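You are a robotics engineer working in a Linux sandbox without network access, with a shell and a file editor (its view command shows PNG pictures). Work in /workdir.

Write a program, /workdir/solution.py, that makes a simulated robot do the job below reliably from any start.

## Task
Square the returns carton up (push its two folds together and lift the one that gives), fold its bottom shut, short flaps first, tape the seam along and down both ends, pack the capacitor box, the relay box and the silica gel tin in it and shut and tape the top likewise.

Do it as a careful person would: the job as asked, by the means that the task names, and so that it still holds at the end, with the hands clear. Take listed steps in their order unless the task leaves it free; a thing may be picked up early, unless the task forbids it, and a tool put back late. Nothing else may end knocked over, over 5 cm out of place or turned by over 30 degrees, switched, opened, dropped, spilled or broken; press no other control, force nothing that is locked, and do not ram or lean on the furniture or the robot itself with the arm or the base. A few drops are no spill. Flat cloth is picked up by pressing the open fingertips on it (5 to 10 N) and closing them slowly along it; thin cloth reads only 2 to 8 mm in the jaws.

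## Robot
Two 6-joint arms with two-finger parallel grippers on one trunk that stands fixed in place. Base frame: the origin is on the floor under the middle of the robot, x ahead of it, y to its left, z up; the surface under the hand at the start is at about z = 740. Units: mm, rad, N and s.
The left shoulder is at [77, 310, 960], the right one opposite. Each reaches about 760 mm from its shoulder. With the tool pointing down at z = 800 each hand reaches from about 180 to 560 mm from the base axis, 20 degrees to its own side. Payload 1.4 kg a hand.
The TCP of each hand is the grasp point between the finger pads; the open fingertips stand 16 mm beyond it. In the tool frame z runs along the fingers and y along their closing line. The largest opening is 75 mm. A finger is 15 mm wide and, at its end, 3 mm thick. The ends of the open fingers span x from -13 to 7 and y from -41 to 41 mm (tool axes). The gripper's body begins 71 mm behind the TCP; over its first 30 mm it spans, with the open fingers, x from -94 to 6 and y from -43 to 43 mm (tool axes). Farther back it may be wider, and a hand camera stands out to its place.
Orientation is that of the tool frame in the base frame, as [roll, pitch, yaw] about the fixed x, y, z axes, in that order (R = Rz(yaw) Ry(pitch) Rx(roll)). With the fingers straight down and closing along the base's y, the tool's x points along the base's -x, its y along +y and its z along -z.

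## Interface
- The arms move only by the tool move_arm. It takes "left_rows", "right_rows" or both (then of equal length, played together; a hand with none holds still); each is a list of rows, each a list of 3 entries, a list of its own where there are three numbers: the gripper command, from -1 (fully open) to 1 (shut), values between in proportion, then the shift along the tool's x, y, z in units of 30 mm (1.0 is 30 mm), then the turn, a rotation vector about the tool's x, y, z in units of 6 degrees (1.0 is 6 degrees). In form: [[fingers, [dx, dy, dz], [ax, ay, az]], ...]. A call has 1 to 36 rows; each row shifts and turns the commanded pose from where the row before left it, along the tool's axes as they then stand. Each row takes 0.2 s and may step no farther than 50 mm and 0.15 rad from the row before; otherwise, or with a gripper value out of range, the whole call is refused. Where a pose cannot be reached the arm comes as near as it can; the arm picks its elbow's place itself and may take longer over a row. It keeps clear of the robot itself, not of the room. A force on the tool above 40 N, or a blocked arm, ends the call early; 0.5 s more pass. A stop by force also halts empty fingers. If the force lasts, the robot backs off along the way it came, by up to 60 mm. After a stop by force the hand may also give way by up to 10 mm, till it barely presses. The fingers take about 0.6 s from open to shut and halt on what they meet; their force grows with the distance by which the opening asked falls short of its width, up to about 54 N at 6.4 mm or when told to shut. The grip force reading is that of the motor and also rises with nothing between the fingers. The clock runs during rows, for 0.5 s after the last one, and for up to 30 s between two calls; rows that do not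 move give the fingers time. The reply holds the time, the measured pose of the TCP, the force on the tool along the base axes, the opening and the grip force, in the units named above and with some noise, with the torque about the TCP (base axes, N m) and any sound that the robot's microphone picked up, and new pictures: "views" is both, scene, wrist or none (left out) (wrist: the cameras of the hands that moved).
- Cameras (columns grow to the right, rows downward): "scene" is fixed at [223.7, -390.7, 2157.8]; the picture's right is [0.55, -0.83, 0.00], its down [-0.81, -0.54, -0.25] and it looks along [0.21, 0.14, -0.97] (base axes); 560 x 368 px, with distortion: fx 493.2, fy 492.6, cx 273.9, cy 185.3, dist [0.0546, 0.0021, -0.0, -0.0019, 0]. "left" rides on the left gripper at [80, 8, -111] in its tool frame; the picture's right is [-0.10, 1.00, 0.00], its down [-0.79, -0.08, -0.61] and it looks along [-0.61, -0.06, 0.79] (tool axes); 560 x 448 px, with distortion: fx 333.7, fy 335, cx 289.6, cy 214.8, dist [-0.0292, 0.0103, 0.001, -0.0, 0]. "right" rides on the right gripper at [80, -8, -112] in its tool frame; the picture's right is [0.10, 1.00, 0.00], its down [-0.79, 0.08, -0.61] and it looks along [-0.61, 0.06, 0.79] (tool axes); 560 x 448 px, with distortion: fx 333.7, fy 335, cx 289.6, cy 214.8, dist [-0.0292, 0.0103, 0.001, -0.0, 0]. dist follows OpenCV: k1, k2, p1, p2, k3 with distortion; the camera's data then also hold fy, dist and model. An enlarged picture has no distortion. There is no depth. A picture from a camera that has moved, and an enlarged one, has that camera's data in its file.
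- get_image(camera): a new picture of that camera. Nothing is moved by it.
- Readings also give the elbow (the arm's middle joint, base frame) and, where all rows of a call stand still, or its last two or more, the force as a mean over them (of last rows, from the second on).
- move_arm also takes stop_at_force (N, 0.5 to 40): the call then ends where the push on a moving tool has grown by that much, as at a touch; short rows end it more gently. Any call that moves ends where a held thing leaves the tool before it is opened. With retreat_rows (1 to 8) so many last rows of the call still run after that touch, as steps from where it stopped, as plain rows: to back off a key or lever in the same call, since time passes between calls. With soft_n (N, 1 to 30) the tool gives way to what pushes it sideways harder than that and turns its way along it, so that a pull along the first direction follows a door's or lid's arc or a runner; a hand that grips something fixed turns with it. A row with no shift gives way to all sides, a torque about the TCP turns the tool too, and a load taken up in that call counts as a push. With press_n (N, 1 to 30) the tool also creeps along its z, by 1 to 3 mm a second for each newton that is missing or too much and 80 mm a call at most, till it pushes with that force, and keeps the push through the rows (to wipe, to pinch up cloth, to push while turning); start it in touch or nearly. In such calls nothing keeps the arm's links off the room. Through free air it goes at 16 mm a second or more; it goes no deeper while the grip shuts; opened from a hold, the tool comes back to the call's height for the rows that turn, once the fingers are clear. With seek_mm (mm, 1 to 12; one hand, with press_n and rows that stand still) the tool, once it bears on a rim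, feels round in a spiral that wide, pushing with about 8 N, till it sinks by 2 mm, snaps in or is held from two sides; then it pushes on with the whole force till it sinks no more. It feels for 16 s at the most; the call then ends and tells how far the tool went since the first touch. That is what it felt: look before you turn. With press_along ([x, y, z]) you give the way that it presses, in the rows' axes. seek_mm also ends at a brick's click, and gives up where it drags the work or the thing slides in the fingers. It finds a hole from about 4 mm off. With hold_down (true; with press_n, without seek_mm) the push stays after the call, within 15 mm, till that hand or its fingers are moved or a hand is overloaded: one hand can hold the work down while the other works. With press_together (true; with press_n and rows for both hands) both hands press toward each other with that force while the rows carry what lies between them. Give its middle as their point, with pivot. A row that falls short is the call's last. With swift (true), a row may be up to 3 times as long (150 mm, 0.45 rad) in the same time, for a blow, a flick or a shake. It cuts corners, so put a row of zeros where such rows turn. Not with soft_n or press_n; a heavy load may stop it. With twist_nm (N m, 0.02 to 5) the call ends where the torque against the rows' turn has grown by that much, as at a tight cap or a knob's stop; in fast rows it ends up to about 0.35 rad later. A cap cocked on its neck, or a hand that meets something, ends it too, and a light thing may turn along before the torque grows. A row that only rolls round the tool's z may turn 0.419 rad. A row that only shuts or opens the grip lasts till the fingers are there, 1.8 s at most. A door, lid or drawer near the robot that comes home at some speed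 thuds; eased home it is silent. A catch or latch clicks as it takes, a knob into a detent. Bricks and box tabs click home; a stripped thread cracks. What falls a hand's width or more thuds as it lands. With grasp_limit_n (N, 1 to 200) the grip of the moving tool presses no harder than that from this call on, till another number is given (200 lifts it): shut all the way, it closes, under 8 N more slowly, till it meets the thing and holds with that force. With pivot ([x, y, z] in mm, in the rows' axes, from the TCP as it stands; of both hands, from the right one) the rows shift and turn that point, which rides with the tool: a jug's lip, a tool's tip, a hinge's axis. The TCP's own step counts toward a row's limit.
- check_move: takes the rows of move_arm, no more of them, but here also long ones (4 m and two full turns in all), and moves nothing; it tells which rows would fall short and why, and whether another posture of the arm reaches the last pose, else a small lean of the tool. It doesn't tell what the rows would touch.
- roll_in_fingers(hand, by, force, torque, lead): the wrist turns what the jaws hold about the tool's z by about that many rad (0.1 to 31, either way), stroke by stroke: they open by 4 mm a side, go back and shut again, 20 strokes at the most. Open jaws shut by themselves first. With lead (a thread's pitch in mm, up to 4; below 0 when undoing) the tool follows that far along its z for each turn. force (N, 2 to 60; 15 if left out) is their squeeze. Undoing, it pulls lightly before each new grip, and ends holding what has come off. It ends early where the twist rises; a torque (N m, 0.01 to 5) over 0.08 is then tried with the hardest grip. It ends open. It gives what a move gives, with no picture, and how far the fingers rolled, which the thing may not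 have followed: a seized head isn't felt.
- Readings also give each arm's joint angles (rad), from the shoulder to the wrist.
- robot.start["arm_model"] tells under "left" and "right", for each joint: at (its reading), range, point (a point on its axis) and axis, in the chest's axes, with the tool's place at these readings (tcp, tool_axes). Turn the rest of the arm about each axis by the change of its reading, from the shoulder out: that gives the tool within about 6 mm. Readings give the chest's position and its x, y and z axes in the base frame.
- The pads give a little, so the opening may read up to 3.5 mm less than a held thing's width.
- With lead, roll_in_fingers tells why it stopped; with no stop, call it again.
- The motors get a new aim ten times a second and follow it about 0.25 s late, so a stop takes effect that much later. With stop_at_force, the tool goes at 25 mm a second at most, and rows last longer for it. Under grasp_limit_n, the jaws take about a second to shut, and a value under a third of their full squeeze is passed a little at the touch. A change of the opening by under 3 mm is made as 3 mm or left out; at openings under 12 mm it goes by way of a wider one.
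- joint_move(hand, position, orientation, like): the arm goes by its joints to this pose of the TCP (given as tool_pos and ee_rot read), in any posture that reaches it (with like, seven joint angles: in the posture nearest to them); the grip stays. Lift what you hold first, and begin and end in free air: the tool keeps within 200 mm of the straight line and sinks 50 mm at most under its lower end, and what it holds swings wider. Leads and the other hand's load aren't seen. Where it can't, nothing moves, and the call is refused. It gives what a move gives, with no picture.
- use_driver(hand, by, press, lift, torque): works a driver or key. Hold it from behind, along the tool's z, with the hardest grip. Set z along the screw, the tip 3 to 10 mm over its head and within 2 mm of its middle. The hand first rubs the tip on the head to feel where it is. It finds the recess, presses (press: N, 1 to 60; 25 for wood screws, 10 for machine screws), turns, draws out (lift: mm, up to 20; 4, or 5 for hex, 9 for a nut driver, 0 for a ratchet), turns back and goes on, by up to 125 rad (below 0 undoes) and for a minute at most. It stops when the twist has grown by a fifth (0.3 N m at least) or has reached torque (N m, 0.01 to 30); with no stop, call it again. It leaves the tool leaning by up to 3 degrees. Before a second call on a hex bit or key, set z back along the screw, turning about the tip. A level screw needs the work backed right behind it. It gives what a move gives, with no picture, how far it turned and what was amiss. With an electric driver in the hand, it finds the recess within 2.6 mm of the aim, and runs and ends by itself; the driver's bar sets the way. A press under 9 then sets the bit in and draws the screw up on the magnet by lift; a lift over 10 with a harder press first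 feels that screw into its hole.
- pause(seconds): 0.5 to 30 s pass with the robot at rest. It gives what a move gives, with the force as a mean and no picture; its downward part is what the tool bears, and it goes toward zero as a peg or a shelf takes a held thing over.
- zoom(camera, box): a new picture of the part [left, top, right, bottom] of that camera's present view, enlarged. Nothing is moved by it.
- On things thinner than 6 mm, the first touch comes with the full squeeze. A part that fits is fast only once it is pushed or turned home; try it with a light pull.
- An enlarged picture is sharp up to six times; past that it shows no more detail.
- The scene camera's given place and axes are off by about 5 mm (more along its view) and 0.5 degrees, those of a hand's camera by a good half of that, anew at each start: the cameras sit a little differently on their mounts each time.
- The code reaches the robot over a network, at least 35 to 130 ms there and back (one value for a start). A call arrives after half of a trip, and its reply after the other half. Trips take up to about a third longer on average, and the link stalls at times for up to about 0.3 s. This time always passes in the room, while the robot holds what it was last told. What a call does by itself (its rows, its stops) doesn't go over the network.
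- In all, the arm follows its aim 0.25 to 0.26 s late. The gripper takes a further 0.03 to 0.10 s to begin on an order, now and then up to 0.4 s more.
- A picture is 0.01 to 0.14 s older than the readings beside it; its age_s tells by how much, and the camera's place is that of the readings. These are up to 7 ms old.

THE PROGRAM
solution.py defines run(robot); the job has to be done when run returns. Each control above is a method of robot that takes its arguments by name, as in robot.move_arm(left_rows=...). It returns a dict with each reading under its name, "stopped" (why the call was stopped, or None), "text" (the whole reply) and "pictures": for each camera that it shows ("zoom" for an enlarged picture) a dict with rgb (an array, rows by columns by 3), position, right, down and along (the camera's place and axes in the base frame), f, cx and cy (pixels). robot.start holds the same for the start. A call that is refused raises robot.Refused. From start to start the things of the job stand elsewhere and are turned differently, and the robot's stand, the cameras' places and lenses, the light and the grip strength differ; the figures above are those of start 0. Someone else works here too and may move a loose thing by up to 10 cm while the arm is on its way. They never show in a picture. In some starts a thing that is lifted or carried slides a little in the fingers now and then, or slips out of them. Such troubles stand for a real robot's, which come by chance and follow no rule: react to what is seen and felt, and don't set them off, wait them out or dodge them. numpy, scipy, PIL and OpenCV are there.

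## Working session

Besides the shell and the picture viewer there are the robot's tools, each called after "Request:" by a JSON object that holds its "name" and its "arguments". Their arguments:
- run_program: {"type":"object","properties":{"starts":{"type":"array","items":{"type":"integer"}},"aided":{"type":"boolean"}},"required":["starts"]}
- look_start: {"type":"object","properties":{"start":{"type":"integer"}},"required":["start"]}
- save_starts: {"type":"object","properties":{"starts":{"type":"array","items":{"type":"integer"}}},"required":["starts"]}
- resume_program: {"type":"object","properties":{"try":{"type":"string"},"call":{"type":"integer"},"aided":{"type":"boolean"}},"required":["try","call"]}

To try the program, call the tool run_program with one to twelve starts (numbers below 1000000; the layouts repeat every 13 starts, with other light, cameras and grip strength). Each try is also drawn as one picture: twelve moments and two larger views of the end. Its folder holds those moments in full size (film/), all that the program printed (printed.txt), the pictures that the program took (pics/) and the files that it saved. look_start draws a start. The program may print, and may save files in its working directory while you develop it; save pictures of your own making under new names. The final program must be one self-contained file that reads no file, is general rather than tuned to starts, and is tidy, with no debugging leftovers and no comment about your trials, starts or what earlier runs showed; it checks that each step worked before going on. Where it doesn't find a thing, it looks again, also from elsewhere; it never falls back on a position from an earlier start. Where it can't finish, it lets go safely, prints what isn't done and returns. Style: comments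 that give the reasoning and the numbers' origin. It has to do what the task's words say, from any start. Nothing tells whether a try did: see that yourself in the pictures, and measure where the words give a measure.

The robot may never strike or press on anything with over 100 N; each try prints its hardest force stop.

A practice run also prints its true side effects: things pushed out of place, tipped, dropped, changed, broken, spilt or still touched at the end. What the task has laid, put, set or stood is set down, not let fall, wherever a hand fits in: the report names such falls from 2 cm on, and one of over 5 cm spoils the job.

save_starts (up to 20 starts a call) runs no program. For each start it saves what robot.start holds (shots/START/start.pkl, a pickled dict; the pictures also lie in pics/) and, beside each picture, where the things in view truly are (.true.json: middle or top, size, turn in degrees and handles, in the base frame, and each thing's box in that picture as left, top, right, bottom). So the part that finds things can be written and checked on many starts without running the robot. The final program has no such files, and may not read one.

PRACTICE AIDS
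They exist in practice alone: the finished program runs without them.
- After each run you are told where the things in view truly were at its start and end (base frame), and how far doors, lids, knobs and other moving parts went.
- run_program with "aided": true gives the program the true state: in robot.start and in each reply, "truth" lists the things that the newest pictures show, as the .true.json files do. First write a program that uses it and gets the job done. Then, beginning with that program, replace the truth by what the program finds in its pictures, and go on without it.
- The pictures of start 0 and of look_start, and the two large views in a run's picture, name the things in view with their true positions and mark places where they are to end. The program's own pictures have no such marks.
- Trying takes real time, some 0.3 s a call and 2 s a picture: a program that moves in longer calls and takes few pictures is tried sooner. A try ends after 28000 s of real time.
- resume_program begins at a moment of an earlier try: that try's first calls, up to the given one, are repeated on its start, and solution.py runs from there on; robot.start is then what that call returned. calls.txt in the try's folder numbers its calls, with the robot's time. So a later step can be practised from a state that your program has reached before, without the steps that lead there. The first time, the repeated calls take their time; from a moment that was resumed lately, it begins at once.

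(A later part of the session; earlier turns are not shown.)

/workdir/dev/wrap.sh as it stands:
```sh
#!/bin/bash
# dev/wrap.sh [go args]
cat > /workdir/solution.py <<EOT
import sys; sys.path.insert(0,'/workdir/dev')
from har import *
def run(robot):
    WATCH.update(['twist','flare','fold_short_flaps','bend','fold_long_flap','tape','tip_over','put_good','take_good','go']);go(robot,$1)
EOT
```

View /workdir/runs/111_start157/film.png

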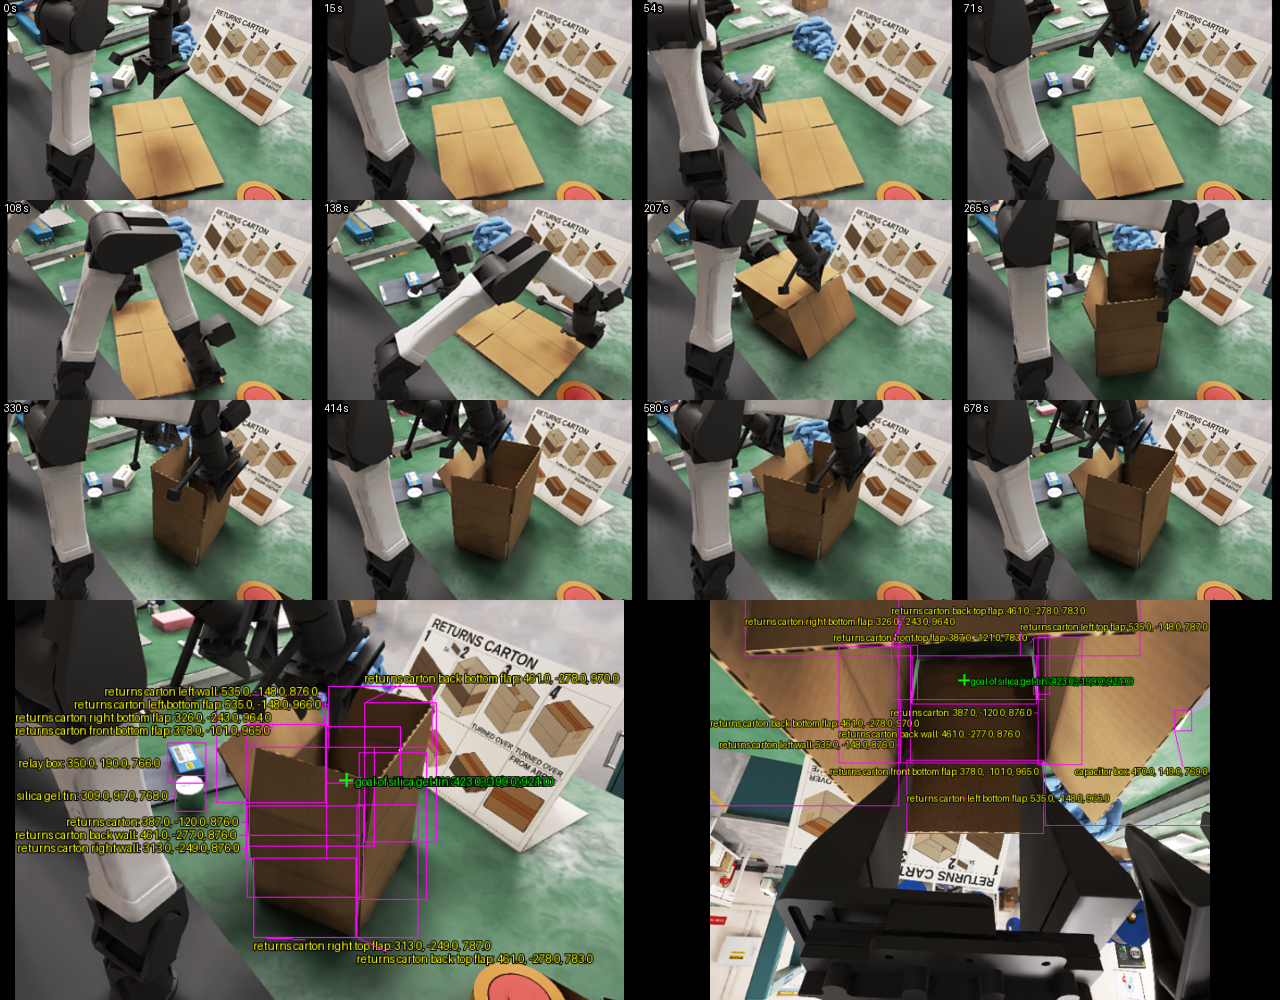

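```bash
cd /workdir; sed -n 1,290p src/g_folding.py
```

```text
class Folding(Bench):
    """Squares the carton up, folds its flaps and turns it over."""

    def square_up(self):
        if self.carton.skew < 35:
            goal = self.opening_spot()

            def will_do(flat):
                room, slants = self.opening_room(flat)
                return slants and (flat.off(goal) < 18 or room > 7 and self.rising(self.opened(flat))[0] > 2)

            self.shove(goal, will_do)
            flat = self.carton
            self.lift_fold(min(24 + 2 * self.trial, 29))
            self.look(flat, skew=8)
        self.expect(self.carton.skew >= 35, "the carton's fold did not give")

    @staticmethod
    def opened(flat):
        x, y, _ = -68 * flat.u - 8 * flat.v
        return flat.moved(x=x, y=y).but(skew=70)

    def opening_room(self, flat):
        """The room for opening the flat carton where it lies, and the left hand's lean and slant."""
        arms, others = self.arms, self.others()
        landings = np.array([flat.at(u, 0, 0) for u in (-235, -215, 215, 235)])
        bare = min(self.gap(landings).min() - 8, self.gap(flat.rim() - 15 * flat.u).min() + 14)
        if bare < 5 or abs(flat.yaw - 5) > 27:
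            return min(bare, 0), None
        right = arms.least_room("right", [tip("right", down(flat.yaw, lean, side), flat.at(u, 0, height)) for u, height, lean, side in (
            (230, 10, 10, -10), (140, 20, 10, -10), (110, 140, 24, -15), (-50, 145, 32, -15))], others, 1)
        ways = list(itertools.product((5, 15, 25, 35), (-33, -42)))
        poses = [stack(tip("left", down(flat.yaw, lean, min(side, slant)), flat.at(u, 0, 8)) for lean, side in ways)
                 for u, slant in ((-245, 0), (-200, 0), (-228, -48))]
        # In an arm that is nearly stretched, the joints' friction reads as a large force and stops the push.
        rooms = np.min([arms.room("left", *pose, others, 1) for pose in poses] + [100 * inverse("left", *poses[1])[1] - 14], 0)
        best = np.argmax(np.minimum(rooms, 16))
        return min(bare, right, rooms[best]), ways[best]

    def opening_spot(self):
        """A place near the work spot where the flat carton can be opened, even if it lies 2 cm off, and then stood up."""
        spots = []
        for yaw in (2, 12, 20, -8):
            flats = [self.carton.but(x=x, y=y, yaw=yaw) for y in range(-420, -119, 20)
                     for x in np.arange(max(360, self.table.near + 70), 501, 20)]
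            rooms = np.float32([min(self.opening_room(flat)[0], 14) for flat in flats]).reshape(16, -1)
            scores = (rooms + cv2.erode(rooms, np.ones((3, 3)))).ravel()
            scores -= [0.03 * np.linalg.norm(self.opened(flat).middle[:2] - FOLD_SPOTS[0, :2]) for flat in flats]
            for i in np.argsort(-scores)[:6]:
                spots.append((scores[i] + min(self.rising(self.opened(flats[i]).moved(x=-12, y=-12))[0], 6), flats[i]))
            score, spot = max(spots, key=lambda spot: spot[0])
            if score > 30:
                break
        return spot

    def lift_fold(self, hardest):
        """The left fingertip stands against the left fold. The right one pushes the other fold toward
        it and lifts. The walls buckle under some 20 N, and that fold swings up on its 170 mm wall."""
        arms, flat, u = self.arms, self.carton, self.carton.u
        ajar = flat.skew > 11  # after a go that was broken off; it then needs no hard push
        start, pad, push = flat.skew if ajar else 2.0, vec(-3, 5, 6), hardest
        left = flat.at(-141 - 85 * np.cos(start * DEG), 0, 1)
        right = flat.at(310 - 85 * np.cos(start * DEG), 0, 0)  # where that fold would lie if it were flat
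        lean, side = self.opening_room(flat)[1]

        def poses(angle, force=None, inward=0.0, out=0.0, up=0.0):
            if force is None:  # the toggle's push falls off quickly as the wall rises
                force = np.interp(angle, (6.5, 9.2, 9.9, 10.5, 12, 15, 20, 30, 45, 75), (13, 16, *push * vec(1, 0.85, 0.7, 0.55, 0.4), 8, 5.5, 3))
            fold = (inward + 170 * (1 - np.cos(angle * DEG))) * -u + (4 + 168 * np.sin(angle * DEG)) * Z
            # The right finger overhangs a little: it then bears on the upper wall, which buckles soonest.
            R = down(flat.yaw, np.interp(angle, (10, 90), (10, 32)), np.interp(angle, (10, 60), (-10, -15)))
            held = down(flat.yaw, lean, np.interp(angle, (60, 105), (side, -48)))
            stand = 0.85 * force * u - max(3.5, 0.3 * force) * (up == 0) * Z
            soft = STIFFNESS + np.clip(force / 10 - 0.8, 0, 1) * (HARD_STIFFNESS - STIFFNESS)
            return {"left": place("left", held, FINGERTIP, left - out * u + up * Z, stand, (), soft),
                    "right": place("right", R, pad, right + fold + out * u + up * Z, -force * unit(410 * u + fold), (), soft)}

        def swing(angles, step=12):
            """Along its finger the left arm is so stiff that a few millimetres make 30 N, and the tip's
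            reading drifts by that much as load and slant change. So its aim follows that reading."""
            finger = arms.pose("left")[1][:, 2]
            left[:] += finger * (finger @ (arms.point("left") - left))
            return arms.move(*[poses(max(angle, start)) for angle in angles], step=step)

        def buckle():
            """How soft the arms are depends on their posture, so the push is raised until it reads right."""
            nonlocal push
            for _ in range(4):
                if not swing((9.9, 9.9), 3):
                    return False
                short = hardest - u @ (arms.force("right") - arms.force("left")) / 2
                if short < 1 or push > 37 or before - span() > 25:
                    break
                push += min(1.2 * short, 5)
            return True

        def span():
            return np.linalg.norm(arms.point("right", pad) - arms.point("left"))

        arms.travel(poses(2, 0, up=22), self.boxes(), dict(left=1, right=1))
        self.expect(self.still_there(), "the carton has been moved")
        left[2] += arms.land("left", TABLE_Z) - TABLE_Z
        right[2] += arms.land("right", TABLE_Z) - TABLE_Z
        # The slanted left finger would dig into the mat if it slid, so the carton is pushed up to it.
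        arms.move(poses(start, 0), poses(start, 3, 20), poses(start, 5, 38), poses(start, 5 if ajar else 11, 38), step=5, settle=3)
        gave, before = ajar or self.both_bear(dict(left=u, right=-u), 7.5), span()
        left[:] = arms.point("left")
        right += u * ((arms.point("right", pad) - right) @ u + 170 * (1 - np.cos(start * DEG)))
        # The folds of a carton that has not opened stay as far apart; at 40 degrees they are 23 mm closer.
        gave = (gave and (ajar or swing((6.5, 9.2), 3) and buckle())
                and swing((*np.arange(10.5, 21, 1.5), *range(22, 41, 3))) and (ajar or 11 < before - span() < 45))
        # A crease springs back by a good third of its bend, so the walls are taken well beyond square.
        if gave and all(swing(range(angle, angle + 13, 3)) for angle in range(46, 107, 15)):
            arms.wait(8)
            for angle in (113, 93):
                swing(range(angle, angle - 20, -4), 10)
            arms.move({"left": arms.shifted("left", -20 * u + 25 * Z), "right": arms.shifted("right", 70 * u + 10 * Z)}, step=10)
            self.carton = self.opened(flat)
        else:
            # The fingertips draw back level at first, or the left one would lift its fold.
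            for out, up in ((20, 2), (25, 40)):
                arms.move({h: (p - (out + 20 * (h == "right")) * SIDE[h] * u + up * Z, R) for h in HANDS for p, R in [arms.pose(h)]}, step=6)

    def take_flaps(self, grips):
        """Pinches flaps of the working end ({hand: arguments of Carton.pinch})."""
        arms = self.arms
        arms.travel({h: self.carton.pinch(*grip, back=60) for h, grip in grips.items()},
                    self.boxes(), dict.fromkeys(grips, -0.5))
        self.expect(self.still_there(), "the carton has been moved")
        self.expect(arms.move({h: self.carton.pinch(*grip) for h, grip in grips.items()}, step=12), "a finger met a flap's edge")
        arms.fingers(dict.fromkeys(grips, 1), 4, grasp_limit_n=45)
        self.mind_flaps(grips)

    def mind_flaps(self, hands):
        self.expect(all(1 < self.arms.width(hand) < 8 for hand in hands), "a flap is not in the jaws")

    def read_flaps(self, *sides):
        view = self.look(skew=4)
        for side in sides:
            self.carton = self.carton.bent(side, flap_angle(view, self.carton, side))

    def leave_flaps(self, carton, grips):
        self.mind_flaps(grips)
        self.arms.grip.update(dict.fromkeys(grips, 0.2))
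        for back in (0, 65):
            self.arms.move({h: carton.pinch(*grip, back=back) for h, grip in grips.items()}, step=15, settle=2)

    def pinch_rooms(self, hand, grips, stages):
        """The room for each of some grips on one flap, the least over stages (carton, back)."""
        side = grips[0][0]
        return np.min([self.arms.room(hand, *stack(c.pinch(*grip, back=back) for grip in grips), self.others() + c.boxes(side),
                                      0, pinched=[c.flap_box(side)]) for c, back in stages], 0)

    def twist(self, farthest):
        """Takes the open sleeve by both short flaps and draws them past each other, to bend its creases
        beyond square. On the way it is carried to the work spot, just clear of the table."""
        arms, now = self.arms, self.carton
        square = self.free_spot(now.but(skew=90))
        twisted = self.free_spot(now.but(skew=farthest), FOLD_SPOTS + vec(0, 0, 0.3 * (90 - farthest)), 4)
        there, back = now.way_to(twisted, 6), twisted.way_to(square, 5)
        stages = [(now, 60), *((c, 0) for c in there + back), (square, 65)]
        grips = {}
        # A flap may be bent outward by up to 24 degrees, which eases the wrist, and it still springs back.
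        for hand, side in (("left", LEFT), ("right", RIGHT)):
            options = list(itertools.product([side], (0, -25, 25, 45), range(-60, 46, 15), (1, -1), (0, -12, -24)))
            rooms = self.pinch_rooms(hand, options, stages)
            if rooms.max() < -2:
                self.bring(FOLD_SPOTS)
                raise Trouble("the short flaps were out of reach")
            grips[hand] = options[np.argmax(np.minimum(rooms, 12) - np.abs(options) @ vec(0, 0.03, 0.03, 0, 0.2))]

        def poses(carton, up=5.0):
            return {h: (p + up * Z, R) for h in HANDS for p, R in [carton.pinch(*grips[h])]}

        self.take_flaps(grips)
        arms.move(*map(poses, there), step=12, swing=0.07)
        arms.wait(1 if farthest == 90 else 15)
        arms.move(*map(poses, back), poses(square, 0), step=12, swing=0.07)
        self.carton = square
        self.leave_flaps(square, grips)
        self.look(now, skew=8)

    def true_up(self):
        """The creases spring back by some 35 degrees. A sleeve that is left askew by over 15 degrees
        collapses when its flaps are pushed. A shove would shear it, so it is also shifted by its flaps."""
        askew = 90 - self.carton.skew
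        if abs(askew) > 9 + 2 * self.trial:
            self.twist(90 + np.sign(askew) * (38 + 3 * self.trial) + askew / 4)
        elif not self.stands_at(self.carton, FOLD_SPOTS):
            self.twist(90)
        self.expect(abs(self.carton.skew - 90) < 9 + 2 * self.trial, "the carton does not stay square")

    def rising(self, lying):
        """Plans how a lying sleeve is stood up by the upper flap of its near end: gives the room, the hand,
        its grip and the way. The far lower edge slides in until the weight is over it, and is then the pivot."""
        upright = self.free_spot(lying.but(pitch=90, skew=max(lying.skew, 70)))
        edge = lying.but(pitch=45).outline()[..., 2].argmin()
        start, end = (c.outline().reshape(-1, 3)[edge] for c in (lying, upright))
        way = []
        for pitch in (0, 12, 24, 36, 48, 58, 68, 78, 87):
            t = min(pitch / 58, 1)
            c = lying.moved(pitch=pitch, yaw=t * (upright.yaw - lying.yaw), skew=t * (upright.skew - lying.skew))
            x, y, _ = start + t * (end - start) - c.outline().reshape(-1, 3)[edge]
            # The flap bends a little on the way, which spares the wrist a third of the turn.
            way.append(c.moved(x=x, y=y).bent(FAR, np.interp(pitch, (0, 12, 75, 87), (-15, -5, 7, 19))))
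        grips = list(itertools.product([FAR], range(-75, 76, 25), range(-60, 61, 15), (1, -1)))
        rooms = np.array([np.minimum(self.pinch_rooms(hand, [(*grip, -15) for grip in grips], [(lying, 60), (lying, 0)]),
                                     self.pinch_rooms(hand, grips, [(c, 0) for c in way[2::2]] + [(way[-1], 65)])) for hand in HANDS])
        # Held in the middle and straight on, the carton is least inclined to twist. After a failure, other grips get a chance.
        worth = np.minimum(2 * rooms, 11 + rooms / 2).clip(max=22) - np.abs(grips) @ vec(0, 0.07, 0.08, 0)
        hand, grip = np.unravel_index(np.argmax(worth + 2 * self.trial * self.arms.random.random(worth.shape)), worth.shape)
        return rooms[hand, grip], HANDS[hand], grips[grip], way

    def stand_up(self):
        if self.carton.pitch > 45:
            return
        self.square_up()
        self.shove(self.free_spot(self.carton, FOLD_SPOTS + 25 * X), lambda lying: self.rising(lying)[0] > -2)
        lying = self.carton
        _, hand, grip, way = self.rising(lying)
        self.eyes.make_way(np.array([c.outline() for c in way]), self.boxes(), [OTHER[hand]])
        self.take_flaps({hand: (*grip, -15)})
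        # Carried a little high, the lower edge slides without catching on the mat.
        poses = [c.pinch(*grip) for c in (*way[1:], way[-1])]
        self.arms.move(*[{hand: (p + up * Z, R)} for (p, R), up in zip(poses, (3, 8, 12, 12, 12, 12, 10, 6, 0))], step=15)
        self.carton = way[-1].but(pitch=90, flaps=OPEN)
        self.leave_flaps(way[-1], {hand: grip})
        self.look(lying, skew=8)
        self.expect(self.carton.pitch > 45, "the carton did not stand up")

    def place_for_folding(self):
        if self.carton.under == OPEN and not any(self.carton.flaps[1::2]):
            self.true_up()
        else:
            self.bring(FOLD_SPOTS)

    def fingertip_on(self, hand, carton, side, alongs, stages, squarely=6):
        """Chooses how a fingertip pushes a flap, 65 mm from its hinge and preferably at the first of some
        places along it. Gives the poses for that: by the flap's angle, the tip's distance outside it, its
        lift and its force."""
        def pose(stance, angle, off, up=0.0, force=0.0):
            heading, lean, tilt, along = stance
            hinge, half, out, normal = carton.flap(side, angle)
            return tip(hand, down(carton.yaw + heading, lean, tilt),
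                       hinge + 65 * out - off * normal + np.multiply.outer(along, unit(half)) + up * Z, force * normal if force else None)

        options = vec(*itertools.product(range(-120, 106, 15), range(-3, 79, 9), range(-36, 37, 9), alongs))
        rooms = np.min([self.arms.room(hand, *pose(options.T, *stage), self.others() + carton.bent(side, stage[0]).boxes(), 1,
                                       self.arms.balls(OTHER[hand])) for stage in stages], 0)
        # The flat side of a finger holds on the board, whereas its narrow edge slips.
        edgewise, _, square = np.abs(carton.flap(side, stages[1][0])[3] @ pose(options.T, 0, 0)[1]).T
        best = np.argmax(np.minimum(rooms, 12) - 8 * edgewise + squarely * np.minimum(square, 0.9) - 0.1 * np.abs(options[:, 3] - alongs[0]))
        return functools.partial(pose, options[best])

    def flare(self):
        """Standing the carton up leaves the far flap leaning in, and a few degrees of that block the short
        flaps. The right hand holds the near flap, and the left fingertip pushes the far one out."""
        arms, carton = self.arms, self.carton
        grips = list(itertools.product([NEAR], (0, 25, 50), range(-45, 46, 15), (1, -1), (0, -8)))
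        rooms = self.pinch_rooms("right", grips, [(carton, 60), (carton, 0)])
        grip = grips[np.argmax(np.minimum(rooms, 15) - np.abs(grips) @ vec(0, 0.02, 0.03, 0, 0.3))]
        self.eyes.make_way(carton.outline(), self.boxes(), ["left"])
        self.take_flaps({"right": grip})
        p, R = carton.pinch(*grip)
        pose = self.fingertip_on("left", carton, FAR, (40, 55, 25), ((0, -38, 48), (0, -38), (0, -13), (-26, -13)))

        def poses(angle, off, up=0.0, force=0.0):
            return {"left": pose(angle, off, up, -force), "right": place("right", R, 0 * Z, p, -force * carton.v - 2 * Z)}

        arms.travel({"left": pose(0, -38, 48)}, self.boxes(), {"left": 1})
        self.expect(arms.move(poses(0, -38), poses(0, -3), poses(-13, -3, 0, 4), poses(-26, -3, 0, 6), step=8, settle=8), "a finger met a flap's edge")
        arms.move(poses(-5, -3), poses(0, -38), poses(0, -38, 48), step=12)
        self.leave_flaps(carton, {"right": grip})
        self.carton = carton.bent(FAR, -2)
        self.look(skew=5)

    def fold_short_flaps(self):
        """A fingertip on each short flap pushes it in beyond square, so that it stays nearly shut.
        Pushing off the middle, toward the sharp corners, squares a skewed carton on the way."""
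        if self.carton.flaps == OPEN:
            self.place_for_folding()
            self.flare()
        self.place_for_folding()
        arms, carton = self.arms, self.carton
        # Over the goods there is room for 115 degrees: the flap's edge then comes down to 64 mm.
        farthest = 115 if carton.under == SHUT else 125
        aside = np.clip(0.7 * (90 - carton.skew), -19, 19)
```

```bash
cd /workdir; awk '$2>190 && $2<345 && $4!="check_move"' runs/111_start157/calls.txt | awk '{printf "%s@%s:%s ", $1,$2,substr($4,1,4)}'; echo; ls runs/111_start157/pics | grep png | tr '\n' ' ' | cut -c1-1500; cat dev/mont.py
```

```text
98@190.5:move 99@192.5:move 100@194.5:move 101@196.3:move 102@198.2:move 103@206.9:paus 104@209.8:move 105@212.6:move 106@215.1:move 107@215.9:join 108@216.9:join 109@220.6:move 110@220.8:zoom 111@229.0:move 112@229.2:zoom 113@231.4:move 114@234.5:move 115@240.3:move 116@242.7:move 117@244.8:move 118@245.7:join 119@246.6:join 120@250.8:move 121@250.9:zoom 122@257.1:move 123@257.4:zoom 124@259.7:move 125@262.3:move 126@264.5:paus 127@266.0:move 128@269.2:move 129@270.7:move 130@271.8:move 131@275.1:move 132@275.9:join 133@276.8:join 134@280.7:move 135@280.9:zoom 136@286.9:move 137@287.0:get_ 138@293.4:move 139@293.6:zoom 140@295.9:move 141@298.9:move 142@301.1:paus 143@302.1:move 144@305.4:move 145@307.1:move 146@308.1:move 147@311.4:move 148@312.3:join 149@313.1:join 150@316.8:move 151@317.0:zoom 152@322.0:move 153@322.2:get_ 154@328.0:move 155@328.2:zoom 156@330.5:move 157@333.3:move 158@337.0:move 
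000_left.png 000_right.png 000_scene.png 002_scene.png 003_scene.png 004_zoom.png 007_left.png 011_left.png 015_left.png 018_left.png 022_left.png 026_left.png 031_right.png 034_right.png 039_right.png 043_right.png 047_right.png 051_right.png 054_scene.png 055_zoom.png 056_scene.png 057_zoom.png 058_zoom.png 059_zoom.png 060_zoom.png 061_zoom.png 062_zoom.png 063_zoom.png 066_right.png 069_zoom.png 091_zoom.png 094_zoom.png 108_zoom.png 111_zoom.png 135_zoom.png 137_zoom.png 148_zoom.png 150_zoom.png 164_zoom.png 166_right.png 168_zoom.png 182_zoom.png 184_right.png 186_zoom.png 197_zoom.png 208_zoom.png 210_right.png 213_zoom.png 223_zoom.png 234_zoom.png 236_right.png 239_zoom.png 249_zoom.png 251_zoom.png 261_zoom.png 271_zoom.png 274_right.png 277_zoom.png 286_zoom.png 297_zoom.png 299_right.png 302_zoom.png 311_zoom.png 313_right.png 316_zoom.png 326_zoom.png 328_zoom.png 340_zoom.png 342_right.png 345_zoom.png 353_zoom.png 355_right.png 359_zoom.png 368_zoom.png 370_right.png 372_zoom.png 
import sys,glob,cv2,numpy as np,os
# mont.py run pattern cols [scale]
run=sorted(glob.glob(f'/workdir/runs/{int(sys.argv[1]):03d}_*')) if sys.argv[1].isdigit() else [sys.argv[1]]
pats=sys.argv[2].split(',') if len(sys.argv)>2 else ['v*.png']
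cols=int(sys.argv[3]) if len(sys.argv)>3 else 3
sc=float(sys.argv[4]) if len(sys.argv)>4 else 1
fs=[f for r in run for p in pats for f in sorted(glob.glob(r+'/'+p)) if f.endswith(('.png','.jpg'))]
ims=[cv2.imread(f) for f in fs]
W=int(560*sc);ims=[cv2.resize(i,(W,int(i.shape[0]*W/i.shape[1])),interpolation=cv2.INTER_AREA if sc<1 else cv2.INTER_CUBIC) for i in ims]
for i,f in zip(ims,fs):
    cv2.putText(i,os.path.basename(f)[:-4],(3,14),0,.5,(0,0,0),3);cv2.putText(i,os.path.basename(f)[:-4],(3,14),0,.5,(0,255,255),1)
rows=[]
for i in range(0,len(ims),cols):
    r=ims[i:i+cols];h=max(a.shape[0] for a in r);o=np.zeros((h,W*cols,3),np.uint8)
    for j,a in enumerate(r):o[:a.shape[0],j*W:(j+1)*W]=a
    rows.append(o)
cv2.imwrite('/tmp/a.png',np.vstack(rows));print(len(ims),'pics')
```

```bash
cd /workdir; python3 dev/mont.py runs/111_start157 'pics/1[0-6]*zoom.png,pics/18[26]*zoom.png' 5 0.5
```

```text
10 pics
```

View /tmp/a.png

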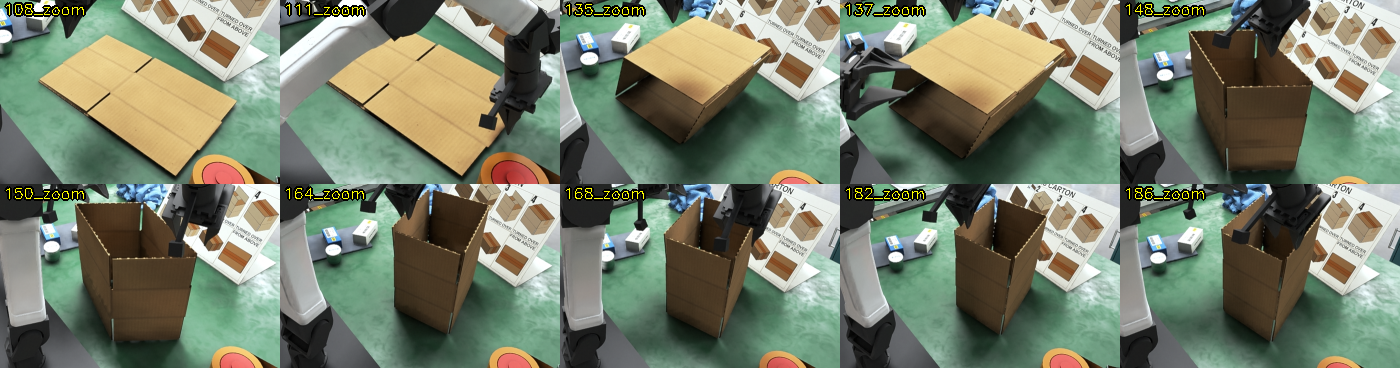

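```bash
cd /workdir; dev/wrap.sh "last=11"
```

```text
(no output)
```

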